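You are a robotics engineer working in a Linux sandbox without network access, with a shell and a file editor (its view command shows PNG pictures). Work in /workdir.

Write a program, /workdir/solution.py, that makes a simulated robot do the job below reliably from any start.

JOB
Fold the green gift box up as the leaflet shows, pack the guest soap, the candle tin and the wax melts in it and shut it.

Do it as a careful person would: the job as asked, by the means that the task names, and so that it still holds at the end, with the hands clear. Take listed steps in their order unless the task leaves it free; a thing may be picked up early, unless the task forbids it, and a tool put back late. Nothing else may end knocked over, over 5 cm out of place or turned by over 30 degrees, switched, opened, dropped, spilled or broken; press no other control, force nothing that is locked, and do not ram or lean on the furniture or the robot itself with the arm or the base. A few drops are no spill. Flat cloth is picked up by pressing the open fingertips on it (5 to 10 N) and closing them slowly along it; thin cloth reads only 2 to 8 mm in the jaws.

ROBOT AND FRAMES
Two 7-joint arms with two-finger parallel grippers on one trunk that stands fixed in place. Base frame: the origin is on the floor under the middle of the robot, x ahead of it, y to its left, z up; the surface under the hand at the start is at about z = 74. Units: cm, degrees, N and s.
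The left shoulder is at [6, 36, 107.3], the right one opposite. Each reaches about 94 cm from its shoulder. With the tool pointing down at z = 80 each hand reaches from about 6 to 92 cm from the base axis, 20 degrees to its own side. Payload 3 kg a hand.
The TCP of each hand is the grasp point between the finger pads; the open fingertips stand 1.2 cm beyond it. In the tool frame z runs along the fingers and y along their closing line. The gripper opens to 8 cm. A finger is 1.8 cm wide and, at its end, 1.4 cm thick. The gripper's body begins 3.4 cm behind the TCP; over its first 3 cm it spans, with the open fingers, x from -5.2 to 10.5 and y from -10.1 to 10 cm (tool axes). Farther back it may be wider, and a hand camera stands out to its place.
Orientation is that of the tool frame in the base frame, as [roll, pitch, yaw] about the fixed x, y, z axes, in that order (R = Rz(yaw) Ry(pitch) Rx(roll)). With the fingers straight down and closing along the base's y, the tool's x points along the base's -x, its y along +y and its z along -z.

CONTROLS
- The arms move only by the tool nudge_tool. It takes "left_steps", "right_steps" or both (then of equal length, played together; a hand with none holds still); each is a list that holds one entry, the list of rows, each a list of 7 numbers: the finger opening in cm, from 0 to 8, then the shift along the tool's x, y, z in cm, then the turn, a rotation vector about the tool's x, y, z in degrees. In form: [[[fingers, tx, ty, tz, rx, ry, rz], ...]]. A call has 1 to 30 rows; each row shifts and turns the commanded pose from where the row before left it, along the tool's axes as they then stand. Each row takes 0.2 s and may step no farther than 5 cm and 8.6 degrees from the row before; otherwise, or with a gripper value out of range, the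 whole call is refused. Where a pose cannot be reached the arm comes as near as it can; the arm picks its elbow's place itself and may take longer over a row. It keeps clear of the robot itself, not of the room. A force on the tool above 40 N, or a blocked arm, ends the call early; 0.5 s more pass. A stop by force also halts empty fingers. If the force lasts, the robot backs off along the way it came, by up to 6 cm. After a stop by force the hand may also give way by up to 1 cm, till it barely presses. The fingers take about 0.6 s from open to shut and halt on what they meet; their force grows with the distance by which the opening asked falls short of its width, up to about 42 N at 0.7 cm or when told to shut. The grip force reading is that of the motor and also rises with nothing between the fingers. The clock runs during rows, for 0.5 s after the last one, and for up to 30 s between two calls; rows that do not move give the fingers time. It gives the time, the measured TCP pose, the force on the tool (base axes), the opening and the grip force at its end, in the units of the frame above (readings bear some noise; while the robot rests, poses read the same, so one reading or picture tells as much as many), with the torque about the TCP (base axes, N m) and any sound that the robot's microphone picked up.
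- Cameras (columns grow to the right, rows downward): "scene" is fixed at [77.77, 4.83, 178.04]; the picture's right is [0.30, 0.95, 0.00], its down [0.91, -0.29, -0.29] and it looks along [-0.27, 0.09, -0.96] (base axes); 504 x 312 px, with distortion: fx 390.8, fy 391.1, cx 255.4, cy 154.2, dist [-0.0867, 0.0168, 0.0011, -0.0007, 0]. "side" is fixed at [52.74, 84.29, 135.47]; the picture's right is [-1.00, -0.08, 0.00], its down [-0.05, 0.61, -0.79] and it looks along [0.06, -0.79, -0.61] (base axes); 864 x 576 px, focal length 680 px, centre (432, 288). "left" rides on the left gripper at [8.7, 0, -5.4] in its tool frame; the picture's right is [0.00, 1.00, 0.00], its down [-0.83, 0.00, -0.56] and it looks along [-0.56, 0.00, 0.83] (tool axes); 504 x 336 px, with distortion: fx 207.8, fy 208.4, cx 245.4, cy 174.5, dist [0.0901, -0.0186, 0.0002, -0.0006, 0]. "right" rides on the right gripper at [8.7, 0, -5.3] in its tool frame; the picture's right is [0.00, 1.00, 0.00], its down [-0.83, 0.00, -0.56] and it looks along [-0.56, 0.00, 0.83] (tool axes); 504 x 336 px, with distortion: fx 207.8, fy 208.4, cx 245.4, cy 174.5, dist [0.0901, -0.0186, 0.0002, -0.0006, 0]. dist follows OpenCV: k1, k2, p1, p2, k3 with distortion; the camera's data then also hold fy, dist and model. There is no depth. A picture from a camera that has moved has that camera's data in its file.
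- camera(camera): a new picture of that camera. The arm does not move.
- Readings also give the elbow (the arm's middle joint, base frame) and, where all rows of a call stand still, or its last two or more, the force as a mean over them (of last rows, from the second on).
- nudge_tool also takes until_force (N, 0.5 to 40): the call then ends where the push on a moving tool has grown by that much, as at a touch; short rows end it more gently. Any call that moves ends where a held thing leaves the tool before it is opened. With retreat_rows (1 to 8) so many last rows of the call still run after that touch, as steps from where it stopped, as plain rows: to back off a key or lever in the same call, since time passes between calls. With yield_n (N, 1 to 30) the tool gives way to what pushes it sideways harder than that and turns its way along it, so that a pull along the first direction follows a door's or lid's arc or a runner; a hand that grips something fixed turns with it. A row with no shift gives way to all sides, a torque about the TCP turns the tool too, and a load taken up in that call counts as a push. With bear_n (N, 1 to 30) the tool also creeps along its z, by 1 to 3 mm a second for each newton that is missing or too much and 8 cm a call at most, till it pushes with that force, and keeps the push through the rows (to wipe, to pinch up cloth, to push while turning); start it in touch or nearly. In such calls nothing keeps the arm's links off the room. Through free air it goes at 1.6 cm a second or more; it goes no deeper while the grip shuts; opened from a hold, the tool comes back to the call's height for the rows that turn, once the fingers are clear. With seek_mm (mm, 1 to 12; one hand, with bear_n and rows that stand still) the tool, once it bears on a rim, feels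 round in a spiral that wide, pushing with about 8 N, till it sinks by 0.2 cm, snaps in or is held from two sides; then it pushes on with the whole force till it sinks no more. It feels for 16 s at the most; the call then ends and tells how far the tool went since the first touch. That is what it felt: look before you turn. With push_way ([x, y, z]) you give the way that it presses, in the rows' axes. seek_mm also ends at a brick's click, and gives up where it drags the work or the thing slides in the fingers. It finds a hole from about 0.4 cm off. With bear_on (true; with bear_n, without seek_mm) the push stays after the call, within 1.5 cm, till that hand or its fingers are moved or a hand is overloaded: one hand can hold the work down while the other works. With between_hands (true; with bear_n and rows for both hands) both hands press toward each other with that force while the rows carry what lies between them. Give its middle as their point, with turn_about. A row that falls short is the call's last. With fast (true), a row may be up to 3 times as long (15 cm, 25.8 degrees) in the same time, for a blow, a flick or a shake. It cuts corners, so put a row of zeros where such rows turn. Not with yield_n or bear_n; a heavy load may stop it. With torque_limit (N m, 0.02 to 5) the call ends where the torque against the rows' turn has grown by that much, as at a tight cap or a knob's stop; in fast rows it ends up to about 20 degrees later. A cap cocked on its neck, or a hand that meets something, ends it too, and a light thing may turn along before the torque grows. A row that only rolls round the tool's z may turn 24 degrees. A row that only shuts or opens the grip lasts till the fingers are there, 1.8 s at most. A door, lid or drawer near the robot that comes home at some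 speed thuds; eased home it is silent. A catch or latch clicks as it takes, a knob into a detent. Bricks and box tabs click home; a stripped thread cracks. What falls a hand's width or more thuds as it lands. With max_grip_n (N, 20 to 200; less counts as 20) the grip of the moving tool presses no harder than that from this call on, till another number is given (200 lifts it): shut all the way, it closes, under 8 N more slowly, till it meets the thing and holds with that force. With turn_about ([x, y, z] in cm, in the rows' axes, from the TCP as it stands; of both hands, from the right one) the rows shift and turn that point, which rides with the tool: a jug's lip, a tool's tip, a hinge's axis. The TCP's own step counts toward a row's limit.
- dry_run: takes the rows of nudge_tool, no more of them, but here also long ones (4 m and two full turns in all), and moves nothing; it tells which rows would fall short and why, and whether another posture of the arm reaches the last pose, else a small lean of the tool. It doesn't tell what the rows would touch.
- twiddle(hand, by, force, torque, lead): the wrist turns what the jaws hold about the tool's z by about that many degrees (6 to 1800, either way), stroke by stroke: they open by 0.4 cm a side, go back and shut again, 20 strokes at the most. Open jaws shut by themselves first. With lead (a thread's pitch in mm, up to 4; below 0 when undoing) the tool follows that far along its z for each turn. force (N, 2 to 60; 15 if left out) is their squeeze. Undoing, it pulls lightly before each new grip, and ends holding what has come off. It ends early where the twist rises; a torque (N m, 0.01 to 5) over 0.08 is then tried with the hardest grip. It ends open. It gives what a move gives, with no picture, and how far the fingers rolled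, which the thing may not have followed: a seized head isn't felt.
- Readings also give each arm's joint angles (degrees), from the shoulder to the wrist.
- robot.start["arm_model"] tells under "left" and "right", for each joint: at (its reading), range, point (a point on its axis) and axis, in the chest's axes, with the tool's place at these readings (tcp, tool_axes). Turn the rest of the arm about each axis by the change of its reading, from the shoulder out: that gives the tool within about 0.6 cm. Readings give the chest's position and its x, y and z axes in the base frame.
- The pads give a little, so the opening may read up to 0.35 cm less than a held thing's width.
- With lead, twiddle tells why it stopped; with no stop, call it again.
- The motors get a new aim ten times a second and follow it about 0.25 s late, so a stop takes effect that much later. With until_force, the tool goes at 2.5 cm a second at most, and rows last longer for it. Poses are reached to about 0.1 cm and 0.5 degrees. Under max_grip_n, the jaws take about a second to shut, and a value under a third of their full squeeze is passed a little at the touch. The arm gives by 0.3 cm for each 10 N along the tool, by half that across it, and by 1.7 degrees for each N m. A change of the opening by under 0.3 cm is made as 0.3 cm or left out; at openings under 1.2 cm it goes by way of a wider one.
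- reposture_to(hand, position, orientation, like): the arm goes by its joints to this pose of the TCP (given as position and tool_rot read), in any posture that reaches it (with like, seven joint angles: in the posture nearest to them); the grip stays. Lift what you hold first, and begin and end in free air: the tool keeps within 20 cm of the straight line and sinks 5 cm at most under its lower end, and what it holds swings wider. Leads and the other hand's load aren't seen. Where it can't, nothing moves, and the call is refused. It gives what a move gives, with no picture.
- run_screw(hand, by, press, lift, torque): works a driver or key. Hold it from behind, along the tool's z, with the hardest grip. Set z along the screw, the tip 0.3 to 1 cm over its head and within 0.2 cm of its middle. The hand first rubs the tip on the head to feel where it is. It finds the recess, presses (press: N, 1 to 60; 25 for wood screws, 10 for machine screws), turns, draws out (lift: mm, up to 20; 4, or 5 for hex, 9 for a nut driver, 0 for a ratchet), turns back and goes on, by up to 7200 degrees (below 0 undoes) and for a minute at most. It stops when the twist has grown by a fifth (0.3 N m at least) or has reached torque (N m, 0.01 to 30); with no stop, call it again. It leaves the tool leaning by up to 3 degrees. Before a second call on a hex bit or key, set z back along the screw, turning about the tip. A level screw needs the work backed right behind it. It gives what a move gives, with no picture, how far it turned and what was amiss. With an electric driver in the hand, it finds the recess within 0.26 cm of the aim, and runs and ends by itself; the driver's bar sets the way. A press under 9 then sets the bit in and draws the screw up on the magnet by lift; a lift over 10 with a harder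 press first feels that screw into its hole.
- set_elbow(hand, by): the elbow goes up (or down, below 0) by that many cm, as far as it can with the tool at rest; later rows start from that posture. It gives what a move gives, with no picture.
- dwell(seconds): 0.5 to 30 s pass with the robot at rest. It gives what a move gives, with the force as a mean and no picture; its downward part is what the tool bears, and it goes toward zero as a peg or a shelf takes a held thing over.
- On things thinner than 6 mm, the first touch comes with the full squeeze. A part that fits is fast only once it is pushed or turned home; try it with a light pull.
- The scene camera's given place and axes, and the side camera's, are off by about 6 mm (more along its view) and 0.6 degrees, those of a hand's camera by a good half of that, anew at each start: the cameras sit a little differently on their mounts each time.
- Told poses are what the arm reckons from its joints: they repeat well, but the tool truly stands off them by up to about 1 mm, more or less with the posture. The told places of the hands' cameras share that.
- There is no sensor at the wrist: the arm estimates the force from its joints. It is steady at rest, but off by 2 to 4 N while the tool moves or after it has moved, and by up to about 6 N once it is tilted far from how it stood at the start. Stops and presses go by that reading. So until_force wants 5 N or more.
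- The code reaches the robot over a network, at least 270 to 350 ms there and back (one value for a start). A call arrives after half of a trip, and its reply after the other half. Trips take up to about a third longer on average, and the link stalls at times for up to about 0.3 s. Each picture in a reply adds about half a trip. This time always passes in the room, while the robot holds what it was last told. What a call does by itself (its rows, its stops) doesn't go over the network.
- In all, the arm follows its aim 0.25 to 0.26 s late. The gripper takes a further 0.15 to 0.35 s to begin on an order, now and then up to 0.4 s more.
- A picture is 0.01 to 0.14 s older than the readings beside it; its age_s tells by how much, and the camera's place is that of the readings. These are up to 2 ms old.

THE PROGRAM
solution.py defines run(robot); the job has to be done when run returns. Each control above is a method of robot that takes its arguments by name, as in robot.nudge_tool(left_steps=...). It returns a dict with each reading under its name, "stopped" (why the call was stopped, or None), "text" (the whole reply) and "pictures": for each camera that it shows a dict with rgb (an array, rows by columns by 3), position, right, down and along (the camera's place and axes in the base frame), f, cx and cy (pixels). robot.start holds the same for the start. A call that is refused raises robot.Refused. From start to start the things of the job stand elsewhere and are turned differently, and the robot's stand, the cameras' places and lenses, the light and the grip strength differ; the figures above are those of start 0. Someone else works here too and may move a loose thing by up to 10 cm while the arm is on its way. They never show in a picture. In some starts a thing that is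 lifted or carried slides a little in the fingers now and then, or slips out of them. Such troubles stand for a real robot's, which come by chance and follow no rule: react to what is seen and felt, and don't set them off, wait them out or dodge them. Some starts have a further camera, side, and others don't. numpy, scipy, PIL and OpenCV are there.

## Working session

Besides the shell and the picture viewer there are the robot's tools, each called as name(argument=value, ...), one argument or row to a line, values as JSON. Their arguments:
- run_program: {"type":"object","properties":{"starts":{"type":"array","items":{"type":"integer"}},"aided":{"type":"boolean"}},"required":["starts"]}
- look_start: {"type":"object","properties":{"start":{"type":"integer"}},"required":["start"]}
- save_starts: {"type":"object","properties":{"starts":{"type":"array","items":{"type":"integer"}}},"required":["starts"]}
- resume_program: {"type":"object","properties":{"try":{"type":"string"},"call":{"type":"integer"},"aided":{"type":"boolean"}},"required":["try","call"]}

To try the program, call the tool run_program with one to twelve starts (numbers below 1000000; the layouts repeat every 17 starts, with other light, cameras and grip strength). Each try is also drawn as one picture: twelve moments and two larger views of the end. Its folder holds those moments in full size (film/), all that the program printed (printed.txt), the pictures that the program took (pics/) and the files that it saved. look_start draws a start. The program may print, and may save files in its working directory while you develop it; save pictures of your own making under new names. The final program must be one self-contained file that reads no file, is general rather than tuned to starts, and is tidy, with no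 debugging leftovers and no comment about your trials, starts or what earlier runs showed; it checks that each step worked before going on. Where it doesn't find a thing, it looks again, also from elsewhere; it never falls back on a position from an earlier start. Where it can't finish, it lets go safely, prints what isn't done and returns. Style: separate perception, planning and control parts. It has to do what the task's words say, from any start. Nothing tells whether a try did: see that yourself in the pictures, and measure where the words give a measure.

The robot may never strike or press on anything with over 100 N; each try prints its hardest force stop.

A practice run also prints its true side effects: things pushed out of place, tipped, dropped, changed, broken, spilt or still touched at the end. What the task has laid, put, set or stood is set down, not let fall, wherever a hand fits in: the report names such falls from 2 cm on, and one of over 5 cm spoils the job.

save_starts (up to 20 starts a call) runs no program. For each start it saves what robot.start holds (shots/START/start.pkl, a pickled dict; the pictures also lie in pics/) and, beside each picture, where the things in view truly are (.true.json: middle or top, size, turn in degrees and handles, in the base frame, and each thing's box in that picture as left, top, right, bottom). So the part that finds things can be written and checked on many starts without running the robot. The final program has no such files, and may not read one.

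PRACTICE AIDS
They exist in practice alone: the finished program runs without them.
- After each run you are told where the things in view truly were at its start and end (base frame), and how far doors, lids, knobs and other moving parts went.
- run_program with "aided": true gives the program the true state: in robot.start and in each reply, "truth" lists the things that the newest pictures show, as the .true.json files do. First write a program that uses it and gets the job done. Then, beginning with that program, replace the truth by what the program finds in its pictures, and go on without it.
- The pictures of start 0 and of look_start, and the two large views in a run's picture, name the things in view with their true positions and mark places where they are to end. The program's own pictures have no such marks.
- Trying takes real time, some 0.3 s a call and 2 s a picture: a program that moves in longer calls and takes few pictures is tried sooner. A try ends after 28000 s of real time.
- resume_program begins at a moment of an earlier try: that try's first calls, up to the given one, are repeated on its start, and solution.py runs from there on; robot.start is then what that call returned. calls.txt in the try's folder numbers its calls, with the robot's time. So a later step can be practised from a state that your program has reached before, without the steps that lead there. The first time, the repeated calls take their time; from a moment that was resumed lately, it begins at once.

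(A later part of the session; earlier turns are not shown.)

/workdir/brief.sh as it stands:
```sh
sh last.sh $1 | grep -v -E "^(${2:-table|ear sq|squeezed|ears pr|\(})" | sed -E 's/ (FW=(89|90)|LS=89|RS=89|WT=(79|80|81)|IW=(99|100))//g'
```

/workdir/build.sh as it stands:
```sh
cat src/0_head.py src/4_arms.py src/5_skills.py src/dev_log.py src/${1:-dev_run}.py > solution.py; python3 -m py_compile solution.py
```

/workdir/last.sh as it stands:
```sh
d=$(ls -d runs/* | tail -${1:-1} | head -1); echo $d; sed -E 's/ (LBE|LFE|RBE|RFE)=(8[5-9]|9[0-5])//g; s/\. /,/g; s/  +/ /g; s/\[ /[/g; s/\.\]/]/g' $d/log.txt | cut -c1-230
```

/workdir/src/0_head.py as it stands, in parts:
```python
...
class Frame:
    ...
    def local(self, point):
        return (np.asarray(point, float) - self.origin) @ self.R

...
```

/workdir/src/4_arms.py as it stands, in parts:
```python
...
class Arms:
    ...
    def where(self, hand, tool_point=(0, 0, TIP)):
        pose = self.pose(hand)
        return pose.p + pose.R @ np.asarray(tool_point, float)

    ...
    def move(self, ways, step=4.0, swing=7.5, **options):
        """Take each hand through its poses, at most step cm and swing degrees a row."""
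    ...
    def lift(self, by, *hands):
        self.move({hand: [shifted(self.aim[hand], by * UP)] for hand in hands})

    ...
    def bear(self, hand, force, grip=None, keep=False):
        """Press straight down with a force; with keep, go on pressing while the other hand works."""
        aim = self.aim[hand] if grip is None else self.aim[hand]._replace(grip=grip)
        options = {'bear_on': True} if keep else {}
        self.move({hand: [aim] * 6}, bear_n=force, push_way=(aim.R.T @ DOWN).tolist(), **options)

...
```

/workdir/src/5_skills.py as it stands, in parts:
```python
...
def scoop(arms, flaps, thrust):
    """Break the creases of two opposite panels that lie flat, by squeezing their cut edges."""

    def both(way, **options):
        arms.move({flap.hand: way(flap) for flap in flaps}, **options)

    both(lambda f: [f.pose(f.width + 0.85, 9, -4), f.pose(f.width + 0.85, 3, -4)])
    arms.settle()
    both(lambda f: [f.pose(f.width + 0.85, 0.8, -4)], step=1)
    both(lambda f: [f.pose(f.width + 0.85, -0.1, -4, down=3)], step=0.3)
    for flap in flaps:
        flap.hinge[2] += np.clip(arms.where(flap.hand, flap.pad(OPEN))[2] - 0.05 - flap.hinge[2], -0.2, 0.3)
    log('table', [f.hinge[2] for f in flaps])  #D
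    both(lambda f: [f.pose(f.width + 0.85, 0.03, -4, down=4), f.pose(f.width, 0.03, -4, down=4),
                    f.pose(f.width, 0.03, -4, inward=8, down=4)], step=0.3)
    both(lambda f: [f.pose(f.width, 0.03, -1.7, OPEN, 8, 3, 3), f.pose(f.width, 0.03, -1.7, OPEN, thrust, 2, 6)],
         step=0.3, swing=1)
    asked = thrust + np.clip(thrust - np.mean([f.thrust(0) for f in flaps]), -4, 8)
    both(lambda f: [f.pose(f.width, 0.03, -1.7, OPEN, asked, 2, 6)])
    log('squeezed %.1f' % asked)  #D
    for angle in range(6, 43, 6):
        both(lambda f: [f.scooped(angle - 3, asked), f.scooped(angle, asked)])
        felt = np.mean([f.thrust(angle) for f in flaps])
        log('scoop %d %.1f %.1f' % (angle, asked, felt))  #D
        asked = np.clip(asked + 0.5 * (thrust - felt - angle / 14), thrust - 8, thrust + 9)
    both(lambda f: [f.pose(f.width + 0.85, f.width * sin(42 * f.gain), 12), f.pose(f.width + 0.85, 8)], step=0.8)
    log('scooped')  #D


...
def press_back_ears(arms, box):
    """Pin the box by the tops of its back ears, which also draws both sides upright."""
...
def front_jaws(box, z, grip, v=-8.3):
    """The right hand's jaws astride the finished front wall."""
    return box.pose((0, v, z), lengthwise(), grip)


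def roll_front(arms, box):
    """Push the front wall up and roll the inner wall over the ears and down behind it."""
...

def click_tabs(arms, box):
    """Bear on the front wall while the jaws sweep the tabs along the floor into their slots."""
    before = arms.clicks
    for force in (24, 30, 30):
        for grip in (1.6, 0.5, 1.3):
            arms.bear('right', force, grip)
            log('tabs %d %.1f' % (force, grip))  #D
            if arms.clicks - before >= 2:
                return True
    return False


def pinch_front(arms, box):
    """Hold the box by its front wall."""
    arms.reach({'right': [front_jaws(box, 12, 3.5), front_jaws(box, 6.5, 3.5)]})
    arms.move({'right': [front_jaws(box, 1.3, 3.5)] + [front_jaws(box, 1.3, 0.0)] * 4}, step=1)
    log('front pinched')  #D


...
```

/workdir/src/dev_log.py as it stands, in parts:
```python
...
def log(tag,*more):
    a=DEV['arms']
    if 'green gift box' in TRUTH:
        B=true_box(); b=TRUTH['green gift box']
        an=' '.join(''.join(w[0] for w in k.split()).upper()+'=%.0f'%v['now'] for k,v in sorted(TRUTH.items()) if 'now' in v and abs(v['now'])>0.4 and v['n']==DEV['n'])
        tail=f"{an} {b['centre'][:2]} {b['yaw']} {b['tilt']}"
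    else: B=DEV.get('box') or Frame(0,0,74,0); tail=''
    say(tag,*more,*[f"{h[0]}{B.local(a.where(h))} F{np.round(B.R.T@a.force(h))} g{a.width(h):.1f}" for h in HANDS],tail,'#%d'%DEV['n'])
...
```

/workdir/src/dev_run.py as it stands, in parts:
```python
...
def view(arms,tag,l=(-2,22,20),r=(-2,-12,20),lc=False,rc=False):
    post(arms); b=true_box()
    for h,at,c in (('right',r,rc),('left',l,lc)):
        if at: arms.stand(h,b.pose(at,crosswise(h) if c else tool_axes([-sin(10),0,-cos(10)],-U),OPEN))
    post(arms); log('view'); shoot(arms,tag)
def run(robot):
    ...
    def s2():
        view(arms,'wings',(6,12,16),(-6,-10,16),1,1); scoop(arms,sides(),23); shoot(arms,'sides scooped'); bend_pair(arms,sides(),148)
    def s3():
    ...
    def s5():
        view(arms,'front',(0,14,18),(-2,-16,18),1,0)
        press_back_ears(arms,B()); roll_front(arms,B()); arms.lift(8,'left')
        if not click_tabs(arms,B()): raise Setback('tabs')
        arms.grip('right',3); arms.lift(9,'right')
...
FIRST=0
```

run_program(
  starts=[6],
  aided=true,
)

```text
start 6: the program ran to its end; ended at 391 s after 207 calls; force stops 0; side effects: gift set front is still touched; gift set inner is still touched; gift set roll is still touched; picture: runs/075_start6/film.png
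truly, at the start (base frame, cm): green gift box middle [58.0, -5.0, 74.1], turned -2.0 degrees; guest soap middle [44.0, -22.3, 75.1], turned -26.0 degrees; green gift box inside top [58.0, -4.8, 74.3], turned -2.0 degrees; candle tin middle [64.4, -35.8, 75.1], turned -15.0 degrees; wax melts middle [46.7, -32.6, 75.0], turned 111.0 degrees; green gift box back wall middle [58.5, 6.2, 74.1], turned to -0.0 degrees (shut 90.0, open 0.0); green gift box right back ear middle [69.1, 5.7, 74.1], turned to 0.0 degrees (shut 90.0, open 0.0); green gift box right side middle [68.7, -5.4, 74.1], turned to -0.0 degrees (shut 90.0, open 0.0); green gift box lid middle [58.9, 16.8, 74.1], turned to 0.0 degrees (shut 90.0, open 0.0); green gift box left back ear middle [47.8, 6.6, 74.1], turned to 0.0 degrees (shut 90.0, open 0.0); green gift box right lid wing middle [68.6, 16.7, 74.1], turned to 0.0 degrees (shut 90.0, open 0.0); green gift box left side middle [47.4, -4.5, 74.1], turned to -0.0 degrees (shut 90.0, open 0.0); green gift box left lid wing middle [49.3, 17.6, 74.1], turned to 0.0 degrees (shut 90.0, open 0.0); green gift box front wall middle [57.5, -16.2, 74.1], turned to -0.0 degrees (shut 90.0, open 0.0); gift box leaflet middle [89.5, 11.9, 87.3], turned -103.0 degrees; green gift box right front ear middle [68.2, -16.7, 74.1], turned to -0.0 degrees (shut 90.0, open 0.0)
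truly, at the end (base frame, cm): green gift box middle [50.4, 5.6, 74.1], turned 11.0 degrees; guest soap middle [43.9, -22.3, 75.1], turned -25.0 degrees; green gift box inside top [50.4, 5.7, 74.3], turned 11.0 degrees; candle tin middle [64.4, -35.8, 75.1], turned -15.0 degrees; wax melts middle [46.7, -32.6, 75.0], turned 111.0 degrees; green gift box front wall middle [52.0, -3.0, 76.7], turned to 89.4 degrees (shut 90.0, open 0.0); green gift box inner wall middle [51.9, -2.1, 76.9], turned to 102.5 degrees (shut 90.0, open 0.0); green gift box wall top middle [52.0, -2.7, 79.3], turned to 71.3 degrees (shut 90.0, open 0.0); green gift box right front ear middle [57.2, -1.6, 76.7], turned to 89.8 degrees (shut 90.0, open 0.0); green gift box left front ear middle [46.7, -3.6, 76.7], turned to 89.8 degrees (shut 90.0, open 0.0); green gift box right side middle [58.5, 7.1, 76.7], turned to 88.2 degrees (shut 90.0, open 0.0); green gift box left side middle [42.3, 4.0, 76.7], turned to 88.2 degrees (shut 90.0, open 0.0); green gift box left back ear middle [43.5, 12.8, 76.7], turned to 88.6 degrees (shut 90.0, open 0.0); green gift box right back ear middle [54.2, 14.8, 76.7], turned to 88.8 degrees (shut 90.0, open 0.0); green gift box back wall middle [48.3, 16.5, 74.1], turned to -0.0 degrees (shut 90.0, open 0.0); green gift box lid middle [46.3, 27.0, 74.1], turned to 0.0 degrees (shut 90.0, open 0.0)
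truly, parts that move: green gift box back wall turns from 90 (shut) to 0 (open) degrees: -0 at the start, -0 to 0.1 on the way, -0 at the end; green gift box right back ear turns from 90 (shut) to 0 (open) degrees: 0 at the start, -17.9 to 167 on the way, 88.8 at the end; green gift box right side turns from 90 (shut) to 0 (open) degrees: -0 at the start, -0 to 145.4 on the way, 88.2 at the end; green gift box lid turns from 90 (shut) to 0 (open) degrees: 0 at the start, 0 to 0.1 on the way, 0 at the end; green gift box left back ear turns from 90 (shut) to 0 (open) degrees: 0 at the start, -6.4 to 167.5 on the way, 88.6 at the end; green gift box right lid wing turns from 90 (shut) to 0 (open) degrees: 0 at the start, 0 to 164.2 on the way, 90.5 at the end; green gift box left side turns from 90 (shut) to 0 (open) degrees: -0 at the start, -0 to 139.8 on the way, 88.2 at the end; green gift box left lid wing turns from 90 (shut) to 0 (open) degrees: 0 at the start, 0 to 164.6 on the way, 90.1 at the end
```

```bash
cd /workdir && sh brief.sh 1 'table|ear|squeezed|\(|scoop (6|12|18|24|30|36)|view|stop|short|bent'
```

```text
runs/075_start6
== stage 0 #0
 Q [26, 18, 5, 101, -2, 61, 32] e[21, 28, 135] [-18, -12, 0, 142, 0, 49, -18] e[8, -36, 140] 0.0
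 Q [-34, 22, 56, 118, -17, 60, 30] e[23, 39, 135] [-54, 19, 68, 126, -18, 58, 27] e[20, -42, 136] 9.0
OFF left [-0.24 0.28 -0.71] [-24.7 15.9 49.9 142.4 -25.3 29.5 50.2] #12
dragged l[-2.34 9.82 10.61] F[-1, 1, 0] g8.0 r[4.96 -28.93 19.98] F[2, 1,-0] g8.0 [49.9, 3.9] 1.0 0 #12
dragged l[-0.26 6.72 10.74] F[-2,-0, 0] g8.0 r[5.16 -30.74 19.99] F[2, 2,-0] g8.0 [49.1, 5.6] 2.0 0 #18
 Q [-22, 18, 48, 139, -27, 31, 51] e[22, 36, 136] [-54, 19, 68, 126, -17, 58, 27] e[20, -42, 136] 32.8
REFUSED l[-0.25 6.69 10.73] F[-2,-0, 0] g8.0 r[-1.97 -12, 20.01] F[1,1,1] g8.0 [49.1, 5.6] 2.0 0 #19
 Q [-97, 22, 108, 144, -22, 56, 31] e[12, 46, 137] [-34, 20, 70, 126, -16, 56, 44] e[22, -37, 136] 39.7
 Q [-97, 22, 108, 144, -22, 56, 31] e[12, 46, 137] [-34, 20, 70, 126, -16, 56, 44] e[22, -37, 136] 39.7
 Q [-108, 23, 108, 146, -31, 46, -65] e[10, 48, 137] [-31, 21, 72, 128, -27, 49, -34] e[22, -36, 136] 51.1
scoop 42 24.6 21.3 l[6.98 24.85 2.14] F[19, 1,12] g8.0 r[-6.61 21.8 2.19] F[-19, -5, 11] g8.0 LLW=43 RLW=42 [49.7, 5.5] 4.0 0 #45
scooped l[9, 24.77 8.51] F[-0, 0, 1] g8.0 r[-8.48 22.41 8.47] F[1, 1,-2] g8.0 LLW=18 RLW=17 [49.7, 5.3] 4.0 0 #46
== stage 1 #49
released l[7.86 24.51 10.36] F[-1,-0, 1] g5.4 r[-8.18 22.11 10.35] F[0, 2,-1] g5.4 LLW=90 LS=1 RLW=91 [50.6, 5.4] 6.0 0 #61
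== stage 2 #61
 Q [-71, 40, 66, 137, -26, 29, -73] e[21, 55, 129] [16, 52, 47, 102, -44, 24, -12] e[32, -22, 122] 111.0
 Q [-42, 21, 62, 131, -29, 43, -44] e[22, 41, 135] [-33, 21, 70, 135, -30, 42, -37] e[22, -37, 136] 117.6
scoop 42 26.7 6.7 l[7.83 -0.48 2, ] F[5, 1,15] g7.8 r[-6.55 -3.77 2.48] F[-0, 0,-0] g8.0 LS=15 RLW=90 RS=8 [49.8, 5.3] 7.0 0 #81
scooped l[10.01 -0.63 8.47] F[-0, 0, 0] g8.0 r[-10.04 -3.01 8.48] F[0, 0,-1] g8.0 LS=15 RLW=90 RS=8 [50.5, 5.2] 8.0 0 #82
released l[8.15 -1.03 10.35] F[-1,-0, 1] g6.2 r[-8.06 -3.25 10.39] F[-0, 1,-2] g6.2 LBE=-1 LFE=-1 LS=76 RBE=-6 RFE=-6 RLW=90 RS=79 [50.3, 5.3] 11.0 0 #95
== stage 3 #95
 Q [-31, 44, 54, 124, -34, 22, -39] e[31, 43, 127] [-29, 38, 61, 140, -40, 15, -36] e[29, -41, 130] 172.2
 Q [-88, 19, 101, 150, -32, 39, -40] e[14, 45, 138] [-29, 22, 59, 127, -20, 53, 32] e[23, -38, 135] 180.1
 Q [-24, 24, 40, 136, 17, 17, -83] e[25, 39, 134] [-12, 31, 45, 124, -35, 38, 46] e[28, -35, 131] 218.0
 Q [-87, 21, 101, 149, -22, 47, 44] e[15, 45, 137] [-29, 22, 58, 128, -28, 43, -53] e[24, -38, 135] 229.5
== stage 4 #138
 Q [-38, 19, 57, 144, -34, 30, 59] e[22, 40, 136] [-45, 32, 64, 134, -13, 30, -75] e[25, -44, 132] 267.5
 Q [-104, 24, 115, 148, -21, 54, 40] e[11, 47, 138] [-24, 21, 59, 120, -16, 59, 33] e[23, -36, 135] 275.6
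scoop 42 26.3 19.6 l[-0.06 28.9 2.1 ] F[1,16,12] g8.0 r[-0.16 -13.35 2.58] F[1,-14, 14] g8.0 IW=49 LLW=90 LS=74 LF=47 RLW=90 RS=77 WT=7 [50.4, 5.4] 11.0 0 #158
scooped l[0.03 30.83 8.07] F[-1,-0, 1] g8.0 r[0.02 -16.09 8.18] F[-1, 1,-1] g8.0 IW=21 LLW=90 LS=74 LF=20 RLW=90 RS=77 [50.4, 5.5] 11.0 0 #159
 Q [-59, 8, 55, 158, -21, 18, 26] e[16, 40, 138] [-12, 28, 39, 128, -33, 34, 40] e[27, -35, 132] 299.3
 Q [-104, 24, 115, 148, -21, 54, 40] e[11, 47, 138] [-24, 21, 59, 120, -16, 59, 33] e[23, -36, 135] 306.6
front up l[-0.02 9.01 0.32] F[-4, 4,20] g8.0 r[-0.06 -5.96 8.74] F[1, 0,-1] g6.0 FW=81 IW=29 LS=74 RS=77 WT=5 [50.4, 5.5] 11.0 0 #172
front l[0, 9, 9.59] F[-0, 1,-1] g8.0 r[-0.03 -15.1 12.68] F[1, 2,-1] g6.0 FW=38 IW=22 LS=74 RS=77 WT=1 [50.4, 5.5] 11.0 0 #174
== stage 5 #174
 Q [-94, -23, 125, 140, 37, 32, 12] e[14, 20, 134] [-30, 28, 56, 131, -21, 32, 29] e[26, -40, 133] 330.3
 Q [-78, 21, 98, 145, -32, 43, -34] e[16, 44, 137] [-28, 21, 58, 124, -17, 56, 30] e[23, -37, 135] 337.6
over l[0.12 8.47 4.63] F[-2,-1,15] g5.3 r[-0.05 -8.91 5.82] F[1,-3, 3] g5.2 FW=91 IW=48 LS=91 WT=28 [50.4, 5.5] 11.0 0 #188
tabs 24 1.6 l[-0.07 8.53 12.08] F[-1,-0, 1] g5.4 r[0.1 -7.86 0.87] F[-3,-0,21] g1.8 IW=93 LS=88 RS=88 WT=76 [50.4, 5.5] 11.0 0 #198
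tabs 24 0.5 l[-0.08 8.52 12.08] F[-1,-0, 1] g5.4 r[0.12 -7.93 0.88] F[-5,-4,27] g1.7 IW=96 LS=88 RS=88 WT=75 [50.4, 5.5] 11.0 0 #199
tabs 24 1.3 l[-0.07 8.53 12.08] F[-1,-0, 1] g5.4 r[0.14 -7.94 0.89] F[-2,-3,20] g1.6 IW=97 LS=88 RS=88 WT=74 [50.4, 5.5] 11.0 0 #200
tabs 30 1.6 l[-0.08 8.52 12.09] F[-1,-0, 1] g5.4 r[0.16 -7.99 0.9 ] F[-7,-5,29] g1.5 LS=88 RS=88 WT=73 [50.4, 5.5] 11.0 0 #201
tabs 30 0.5 l[-0.08 8.52 12.08] F[-1,-0, 1] g5.4 r[0.18 -8.05 0.89] F[-5,-4,30] g1.4 IW=101 LS=88 RS=88 WT=72 [50.4, 5.5] 11.0 0 #202
tabs 30 1.3 l[-0.08 8.52 12.09] F[-1,-0, 1] g5.4 r[0.19 -8.04 0.9 ] F[-7,-5,30] g1.4 IW=102 LS=88 RS=88 WT=72 [50.4, 5.5] 11.0 0 #203
tabs 30 1.6 l[-0.1 8.43 12.08] F[-1,-0, 1] g5.4 r[0.18 -8.11 0.89] F[-3,-5,30] g1.6 IW=101 LS=88 RS=88 WT=72 [50.4, 5.6] 11.0 0 #204
tabs 30 0.5 l[-0.1 8.43 12.08] F[-1,-0, 1] g5.4 r[0.18 -8.14 0.9 ] F[-3,-5,32] g1.4 IW=102 LS=88 RS=88 WT=71 [50.4, 5.6] 11.0 0 #205
tabs 30 1.3 l[-0.1 8.43 12.08] F[-1,-0, 1] g5.4 r[0.19 -8.14 0.9 ] F[-4,-4,29] g1.4 IW=102 LS=88 RS=88 WT=71 [50.4, 5.6] 11.0 0 #206
SETBACK tabs
at l[-0.1 8.43 12.08] F[-1,-0, 1] g5.4 r[0.19 -8.14 0.9 ] F[-4,-4,29] g1.4 IW=102 LS=88 RS=88 WT=71 [50.4, 5.6] 11.0 0 #206
 Q [-48, 25, 68, 145, -32, 23, -34] e[22, 43, 135] [5, 41, 29, 119, -39, 30, 51] e[32, -30, 127] 391.3
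```

```bash
cd /workdir && sh brief.sh 1 xxx | sed -n '/stage 2/,/stage 3/p' | grep -v " Q"; sh brief.sh 1 xxx | grep -E "^(\(|ears pr|over)"
```

```text
== stage 2 #61
view l[5.99 11.96 16.03] F[-1, 0,-0] g8.0 r[-5.98 -10.01 16, ] F[-1, 1, 0] g8.0 LLW=90 LS=1 RLW=91 [50.6, 5.4] 6.0 0 #65
table [np.float64(74.0792233634022), np.float64(74.07583978954362)] l[9.94 -0.52 0.76] F[-4, 2, 8] g7.9 r[-10.05 -3.55 0.75] F[1,1,5] g8.0 LS=1 RLW=91 [50.6, 5.4] 6.0 0 #71
squeezed 28.4 l[9.14 -0.44 0.54] F[24, 4,11] g8.0 r[-9, -3.56 0.66] F[-21, -1, -1] g8.0 LS=2 RLW=91 [50.4, 5.3] 7.0 0 #74
scoop 6 28.4 23.3 l[9.07 -0.48 0.71] F[23, 6, 7] g8.0 r[-9, -3.63 0.96] F[-23, -3, -1] g8.0 LS=8 RLW=91 RS=4 [50.4, 5.4] 7.0 0 #75
scoop 12 28.1 23.4 l[8.97 -0.48 0.96] F[25, 6, 4] g8.0 r[-8.93 -3.64 1.23] F[-22, -4, 1] g8.0 LS=13 RLW=90 RS=9 [50.4, 5.4] 7.0 0 #76
scoop 18 27.4 24.0 l[8.95 -0.46 1.21] F[25, 3, 5] g8.0 r[-8.71 -3.72 1.56] F[-23, -5, 2] g8.0 LS=20 RLW=90 RS=14 [50.3, 5.4] 7.0 0 #77
scoop 24 26.3 22.1 l[8.78 -0.39 1.42] F[22, 5, 8] g8.0 r[-8.55 -3.72 1.84] F[-21, -3, 6] g8.0 LS=26 RLW=90 RS=20 [50.3, 5.4] 7.0 0 #78
scoop 30 25.9 20.7 l[8.65 -0.4 1.74] F[18, 4,12] g8.0 r[-8.26 -3.7 2.17] F[-19, -5, 8] g8.0 LS=32 RLW=90 RS=26 [50.2, 5.4] 7.0 0 #79
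scoop 36 25.9 19.0 l[8.05 -0.58 1.91] F[13, 3,15] g7.8 r[-8, -3.63 2.41] F[-17, -2, 9] g8.0 LS=39 RLW=90 RS=8 [50.2, 5.4] 8.0 0 #80
scoop 42 26.7 6.7 l[7.83 -0.48 2, ] F[5, 1,15] g7.8 r[-6.55 -3.77 2.48] F[-0, 0,-0] g8.0 LS=15 RLW=90 RS=8 [49.8, 5.3] 7.0 0 #81
scooped l[10.01 -0.63 8.47] F[-0, 0, 0] g8.0 r[-10.04 -3.01 8.48] F[0, 0,-1] g8.0 LS=15 RLW=90 RS=8 [50.5, 5.2] 8.0 0 #82
bent l[1.9 -0.64 3.13] F[9, 1,16] g6.3 r[-9.79 -3.56 1.22] F[-5, 1, 1] g6.3 LS=16 RBE=-5 RFE=-5 RS=140 [50.1, 5.4] 9.0 0 #88
short 0.32 l[1.73 -0.66 2.87] F[3, 2,20] g6.3 r[-9.79 -3.57 1.23] F[-5, 1, 1] g6.3 LS=17 RBE=-18 RFE=-18 RS=145 [50.1, 5.4] 9.0 0 #89
stop l[5.3 -0.88 1.78] F[0,-1, 2] g6.2 r[-9.81 -3.67 1.24] F[0, 2,-0] g6.2 LS=16 RBE=-6 RFE=-6 RLW=90 [50.3, 5.5] 9.0 0 #91
bent l[4.55 -0.82 1.86] F[3,0,3] g6.2 r[-2.38 -3.77 3.1 ] F[-3, 0, 6] g6.2 LBE=-2 LFE=-2 LS=137 RBE=-6 RFE=-6 RLW=90 RS=114 [51.2, 5.5] 10.0 0 #92
short 0.29 l[4.55 -0.82 1.86] F[3,0,3] g6.2 r[-2.3 -3.78 2.9 ] F[-2, 2,11] g6.2 LBE=-6 LFE=-6 LS=140 RBE=-6 RFE=-6 RLW=90 RS=114 [51.2, 5.5] 10.0 0 #93
released l[8.15 -1.03 10.35] F[-1,-0, 1] g6.2 r[-8.06 -3.25 10.39] F[-0, 1,-2] g6.2 LBE=-1 LFE=-1 LS=76 RBE=-6 RFE=-6 RLW=90 RS=79 [50.3, 5.3] 11.0 0 #95
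== stage 3 #95
ears pressed l[0.1 8.55 5.25] F[-2, 2,15] g6.9 r[-2.01 -16, 18.02] F[-0, 0, 1] g8.0 IW=22 LLW=90 LS=81 RLW=90 RS=80 WT=1 [50.4, 5.5] 11.0 0 #184
ears pressed l[0.11 8.52 4.96] F[-1,-0,16] g6.0 r[-2.01 -16.01 18.02] F[-1, 0, 1] g8.0 IW=22 LLW=90 LS=86 RLW=90 RS=84 WT=1 [50.4, 5.5] 11.0 0 #185
ears pressed l[0.11 8.49 4.63] F[-2,-0,15] g5.3 r[-2.02 -16.01 18.02] F[-0, 0, 1] g8.0 IW=22 LLW=90 LS=90 RLW=90 WT=1 [50.4, 5.5] 11.0 0 #186
over l[0.12 8.47 4.63] F[-2,-1,15] g5.3 r[-0.05 -8.91 5.82] F[1,-3, 3] g5.2 FW=91 IW=48 LS=91 WT=28 [50.4, 5.5] 11.0 0 #188
(-6.5, 5.7, 8, 4) l[0.12 8.49 4.63] F[-2,-0,15] g5.3 r[-0.03 -8.29 5.66] F[1,3,6] g4.0 IW=53 LS=91 WT=35 [50.4, 5.5] 11.0 0 #189
(-6.6, 5, 4, 2.8) l[0.12 8.5 4.63] F[-2,-0,15] g5.3 r[-0, -7.83 5.13] F[0,2,5] g2.8 FW=87 IW=58 LS=91 WT=51 [50.4, 5.5] 11.0 0 #190
(-6.6, 4.3, 0, 2.3) l[0.12 8.51 4.63] F[-2,-0,15] g5.3 r[-0, -7.59 4.56] F[0,2,6] g2.4 IW=62 LS=91 WT=62 [50.4, 5.5] 11.0 0 #191
(-6.3, 3.9, 0, 2.6) l[0.12 8.52 4.63] F[-2,-0,15] g5.3 r[-0.02 -7.45 4.06] F[1,2,5] g2.6 IW=61 LS=91 WT=70 [50.4, 5.5] 11.0 0 #192
(-5.4, 3, 0, 3.5) l[0.12 8.52 4.63] F[-2, 0,15] g5.3 r[-0.09 -6.99 3.09] F[0,3,3] g3.5 IW=57 LS=91 WT=75 [50.4, 5.5] 11.0 0 #193
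(-5.6, 1.8, 0, 3.3) l[0.1 8.52 4.61] F[-2,-0,15] g5.2 r[-0.1 -7.16 1.82] F[0,3,3] g3.3 IW=59 LS=91 WT=88 [50.4, 5.5] 11.0 0 #194
(-6.4, 1.4, 0, 2.4) l[0.1 8.51 4.6 ] F[-2, 0,15] g5.2 r[-0.03 -7.63 1.43] F[1,2,3] g2.3 IW=68 LS=91 WT=93 [50.4, 5.5] 11.0 0 #195
(-7.2, 1.4, 0, 1.6) l[0.1 8.42 4.62] F[-2, 0,15] g5.3 r[-0.05 -7.94 1.51] F[1,3,5] g1.8 IW=89 LS=91 WT=78 [50.4, 5.6] 11.0 0 #196
```

```bash
cd /workdir && python3 - <<'EOF'
p='src/5_skills.py'; s=open(p).read()
a=s.index("def click_tabs"); b=s.index("def pinch_front")
s=s[:a]+'''def click_tabs(arms, box):
    """Bear on the front wall while the jaws sweep the tabs along the floor into their slots."""
    before = arms.clicks
    for force in (20, 26, 16, 30):
        level = box.local(arms.where('right'))[1]
        arms.move({'right': [front_jaws(box, 1.5, 1.6, level)] + [front_jaws(box, 1.5, 0.0, level)] * 4}, step=0.4)
        log('centred')  #D
        arms.grip('right', 2.0)
        for grip in (2.0, 0.5, 1.3):
            arms.bear('right', force, grip)
            log('tabs %d %.1f' % (force, grip))  #D
        if arms.clicks - before >= 2:
            return True
    return False


'''+s[b:]
s=s.replace("(thrust - felt - angle / 14), thrust - 8, thrust + 9)","(thrust - felt - angle / 30), thrust - 8, thrust + 9)")
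open(p,'w').write(s)
p='src/dev_run.py'; s=open(p).read()
s=s.replace("scoop(arms,sides(),23)","scoop(arms,sides(),24)")
s=s.replace("""        view(arms,'front',(0,14,18),(-2,-16,18),1,0)
        press_back_ears(arms,B()); roll_front(arms,B()); arms.lift(8,'left')
""","""        if FIRST!=5: view(arms,'front',(0,14,18),(-2,-16,18),1,0); press_back_ears(arms,B()); roll_front(arms,B())
        arms.lift(8,'left')
""").replace("FIRST=0","FIRST=5")
open(p,'w').write(s)
EOF
sh build.sh
```

```text
(no output)
```

resume_program(
  try="075_start6",
  call=196,
  aided=true,
)

```text
start 6: the program ran to its end; ended at 526 s after 66 calls; force stops 0; side effects: none; picture: runs/076_start6/film.png
truly, at the start (base frame, cm): green gift box middle [58.0, -5.0, 74.1], turned -2.0 degrees; guest soap middle [44.0, -22.3, 75.1], turned -26.0 degrees; green gift box inside top [58.0, -4.8, 74.3], turned -2.0 degrees; candle tin middle [64.4, -35.8, 75.1], turned -15.0 degrees; wax melts middle [46.7, -32.6, 75.0], turned 111.0 degrees; green gift box back wall middle [58.5, 6.2, 74.1], turned to -0.0 degrees (shut 90.0, open 0.0); green gift box right back ear middle [69.1, 5.7, 74.1], turned to 0.0 degrees (shut 90.0, open 0.0); green gift box right side middle [68.7, -5.4, 74.1], turned to -0.0 degrees (shut 90.0, open 0.0); green gift box lid middle [58.9, 16.8, 74.1], turned to 0.0 degrees (shut 90.0, open 0.0); green gift box left back ear middle [47.8, 6.6, 74.1], turned to 0.0 degrees (shut 90.0, open 0.0); green gift box right lid wing middle [68.6, 16.7, 74.1], turned to 0.0 degrees (shut 90.0, open 0.0); green gift box left side middle [47.4, -4.5, 74.1], turned to -0.0 degrees (shut 90.0, open 0.0); green gift box left lid wing middle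 [49.3, 17.6, 74.1], turned to 0.0 degrees (shut 90.0, open 0.0); green gift box front wall middle [57.5, -16.2, 74.1], turned to -0.0 degrees (shut 90.0, open 0.0); gift box leaflet middle [89.5, 11.9, 87.3], turned -103.0 degrees; green gift box right front ear middle [68.2, -16.7, 74.1], turned to -0.0 degrees (shut 90.0, open 0.0)
truly, at the end (base frame, cm): green gift box middle [50.2, 5.9, 74.1], turned 11.0 degrees; guest soap middle [51.7, 9.1, 75.4], turned 101.0 degrees; green gift box inside top [50.2, 6.1, 74.3], turned 11.0 degrees; candle tin middle [50.8, 2.1, 75.4], turned -4.0 degrees; wax melts middle [46.7, -32.6, 75.0], turned 111.0 degrees; green gift box lid flap middle [45.3, 31.8, 87.9], turned to 60.9 degrees (shut 90.0, open 0.0); green gift box left lid wing middle [39.2, 23.1, 83.2], turned to 90.2 degrees (shut 90.0, open 0.0); green gift box lid middle [46.6, 25.3, 81.4], turned to 1.2 degrees (shut 90.0, open 0.0); green gift box right lid wing middle [54.3, 25.9, 83.2], turned to 90.7 degrees (shut 90.0, open 0.0); green gift box left front ear middle [46.6, -3.2, 76.7], turned to 89.6 degrees (shut 90.0, open 0.0); green gift box front wall middle [51.8, -2.6, 76.7], turned to 89.4 degrees (shut 90.0, open 0.0); green gift box back wall middle [48.2, 16.5, 75.5], turned to 32.6 degrees (shut 90.0, open 0.0); green gift box wall top middle [51.8, -2.3, 79.2], turned to 88.7 degrees (shut 90.0, open 0.0); green gift box left back ear middle [43.4, 13.2, 76.7], turned to 88.5 degrees (shut 90.0, open 0.0); green gift box inner wall middle [51.7, -1.9, 76.7], turned to 90.5 degrees (shut 90.0, open 0.0); green gift box right back ear middle [53.9, 15.2, 76.7], turned to 88.2 degrees (shut 90.0, open 0.0)
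truly, parts that move: green gift box back wall turns from 90 (shut) to 0 (open) degrees: -0 at the start, -0 to 32.6 on the way, 32.6 at the end; green gift box right back ear turns from 90 (shut) to 0 (open) degrees: 0 at the start, -17.4 to 170.7 on the way, 88.2 at the end; green gift box right side turns from 90 (shut) to 0 (open) degrees: -0 at the start, -0 to 145.2 on the way, 89.2 at the end; green gift box lid turns from 90 (shut) to 0 (open) degrees: 0 at the start, -1 to 14.2 on the way, 1.2 at the end; green gift box left back ear turns from 90 (shut) to 0 (open) degrees: 0 at the start, -7 to 170.5 on the way, 88.5 at the end; green gift box right lid wing turns from 90 (shut) to 0 (open) degrees: 0 at the start, 0 to 164.9 on the way, 90.7 at the end; green gift box left side turns from 90 (shut) to 0 (open) degrees: -0 at the start, -0 to 140.3 on the way, 89.2 at the end; green gift box left lid wing turns from 90 (shut) to 0 (open) degrees: 0 at the start, 0 to 165.1 on the way, 90.2 at the end
```

```bash
cd /workdir && sh brief.sh 1 'view| Q' | sed -E 's/ (LLW|RLW)=(89|90|91)//g'
```

```text
runs/076_start6
== stage 5 #0
centred l[0.23 8.05 11.99] F[-1, 1,-1] g5.3 r[0.15 -8.34 1.7 ] F[1,-2,11] g0.9 IW=106 LS=88 RS=88 WT=74 [50.1, 5.9] 11.0 0 #2
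HEARD click, click
tabs 20 2.0 l[0.22 8.15 12.01] F[-1, 1,-0] g5.3 r[0.2 -8.16 0.76] F[-6,-0,18] g2.0 IW=94 WT=85 [50.1, 5.8] 11.0 0 #4
tabs 20 0.5 l[0.19 7.96 12.01] F[-1, 1,-1] g5.3 r[0.24 -8.36 0.73] F[-5,-3,22] g0.9 IW=91 WT=89 [50.1, 6.0] 11.0 0 #5
tabs 20 1.3 l[0.19 7.97 12, ] F[-1, 1,-1] g5.3 r[0.25 -8.27 0.7 ] F[-3,-0,19] g1.3 IW=89 WT=90 [50.1, 6.0] 11.0 0 #6
OFF right [0.02 -0.24 -0.87] [0, 30.5 36.1 121.2 -30.9 38, 46,] #8
== stage 6 #8
front pinched l[-2.08 22.11 20.01] F[-0, 1, 0] g7.9 r[-0.15 -8.28 1.25] F[0,-1, 1] g0.9 IW=90 WT=90 [50.2, 5.9] 11.0 0 #17
bent l[-0.1 25.82 3.07] F[-0, 4,-0] g5.4 r[-0.19 -8.3 1.23] F[0,-1, 1] g0.9 IW=91 LF=119 WT=90 [50.3, 5.8] 11.0 0 #20
flap creased l[-0.02 30.76 2.38] F[-0, 0,-1] g5.3 r[-0.15 -8.28 1.23] F[0,1,0] g0.9 IW=91 LF=61 WT=90 [50.2, 5.9] 11.0 0 #22
flap pinched l[0.03 31.06 2.12] F[-2,-0, 0] g0.3 r[-0.15 -8.28 1.23] F[1, 2,-0] g0.9 IW=91 LF=62 WT=90 [50.2, 5.9] 11.0 0 #24
lifted l[-0.08 18.09 20.5 ] F[0, 3,-0] g0.3 r[-0.13 -8.34 1.24] F[-1, 0, 1] g0.9 IW=91 L=14 LF=59 WT=90 [50.2, 6.0] 11.0 0 #25
lid let go l[-0.02 28.65 18.08] F[-1, 1, 0] g4.0 r[-0.15 -8.36 1.24] F[-0, 1, 1] g0.9 IW=91 L=-1 LF=61 WT=90 [50.2, 6.0] 11.0 0 #27
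back up l[-0.01 6.39 16.95] F[-2, 0, 0] g8.0 r[-0.15 -8.29 1.24] F[1,0,0] g0.9 IW=91 L=14 LF=61 WT=90 [50.2, 5.9] 11.0 0 #34
back let go l[-0.03 26.61 9.74] F[-1,-1, 1] g8.0 r[-0.18 -8.36 1.26] F[1, 1,-0] g0.9 IW=91 L=1 LF=61 WT=90 [50.2, 6.0] 11.0 0 #35
ready l[-0.01 36.76 25.61] F[-1,-1, 1] g8.0 r[-0.14 -8.27 10.25] F[-0, 1,-0] g4.0 BW=33 IW=90 LF=61 WT=89 [50.2, 5.9] 11.0 0 #38
== stage 7 #38
picked l[-1.97 23.97 27.99] F[-2, 1, 2] g8.0 r[-11.51 -26.57 11.06] F[-1, 1,-1] g4.6 BW=33 IW=90 L=1 LF=61 WT=89 [50.2, 5.9] 11.0 0 #49
down l[-1.98 23.98 27.99] F[-1, 1, 1] g8.0 r[2.21 3.05 1.29] F[0, 0,-0] g4.6 BW=33 IW=90 LF=61 WT=89 [50.2, 5.9] 11.0 0 #52
put l[-1.97 23.99 27.98] F[-1, 1, 1] g8.0 r[2.06 2.92 11.33] F[0,-0, 1] g5.6 BW=33 IW=90 LF=61 WT=89 [50.2, 5.9] 11.0 0 #54
[2.08 2.85 1.4 ] 90.0 54
picked l[-1.98 23.98 28, ] F[-0, 1, 1] g8.0 r[5.91 -43.7 10.98] F[1, 1,-1] g5.1 BW=33 L=1 LF=61 WT=89 [50.2, 5.9] 11.0 0 #59
down l[-1.97 24, 27.99] F[-1, 2, 1] g8.0 r[-0.04 -3.82 1.14] F[1,2,0] g5.1 BW=33 IW=90 LF=61 WT=89 [50.2, 5.9] 11.0 0 #62
put l[-1.98 23.99 27.99] F[-1, 2, 2] g8.0 r[-0.04 -3.82 11.33] F[-0, 1, 0] g6.1 BW=33 IW=90 LF=61 WT=89 [50.2, 5.9] 11.0 0 #64
[-0.14 -3.84 1.4 ] -15.0 64
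STOP stopped in row 6 (right hand): the arm was blocked (forearm on something outside); the commanded pose is now the measured one #66
SETBACK stopped in row 6 (right hand): the arm was blocked (forearm on something outside); the commanded pose is now the measured one
at l[-1.96 23.95 28, ] F[-0, 1, 0] g8.0 r[-10.8 -37.19 2.42] F[0, 1,-1] g6.8 BW=33 IW=90 L=1 LF=61 WT=89 [50.2, 5.9] 11.0 0 #66
```

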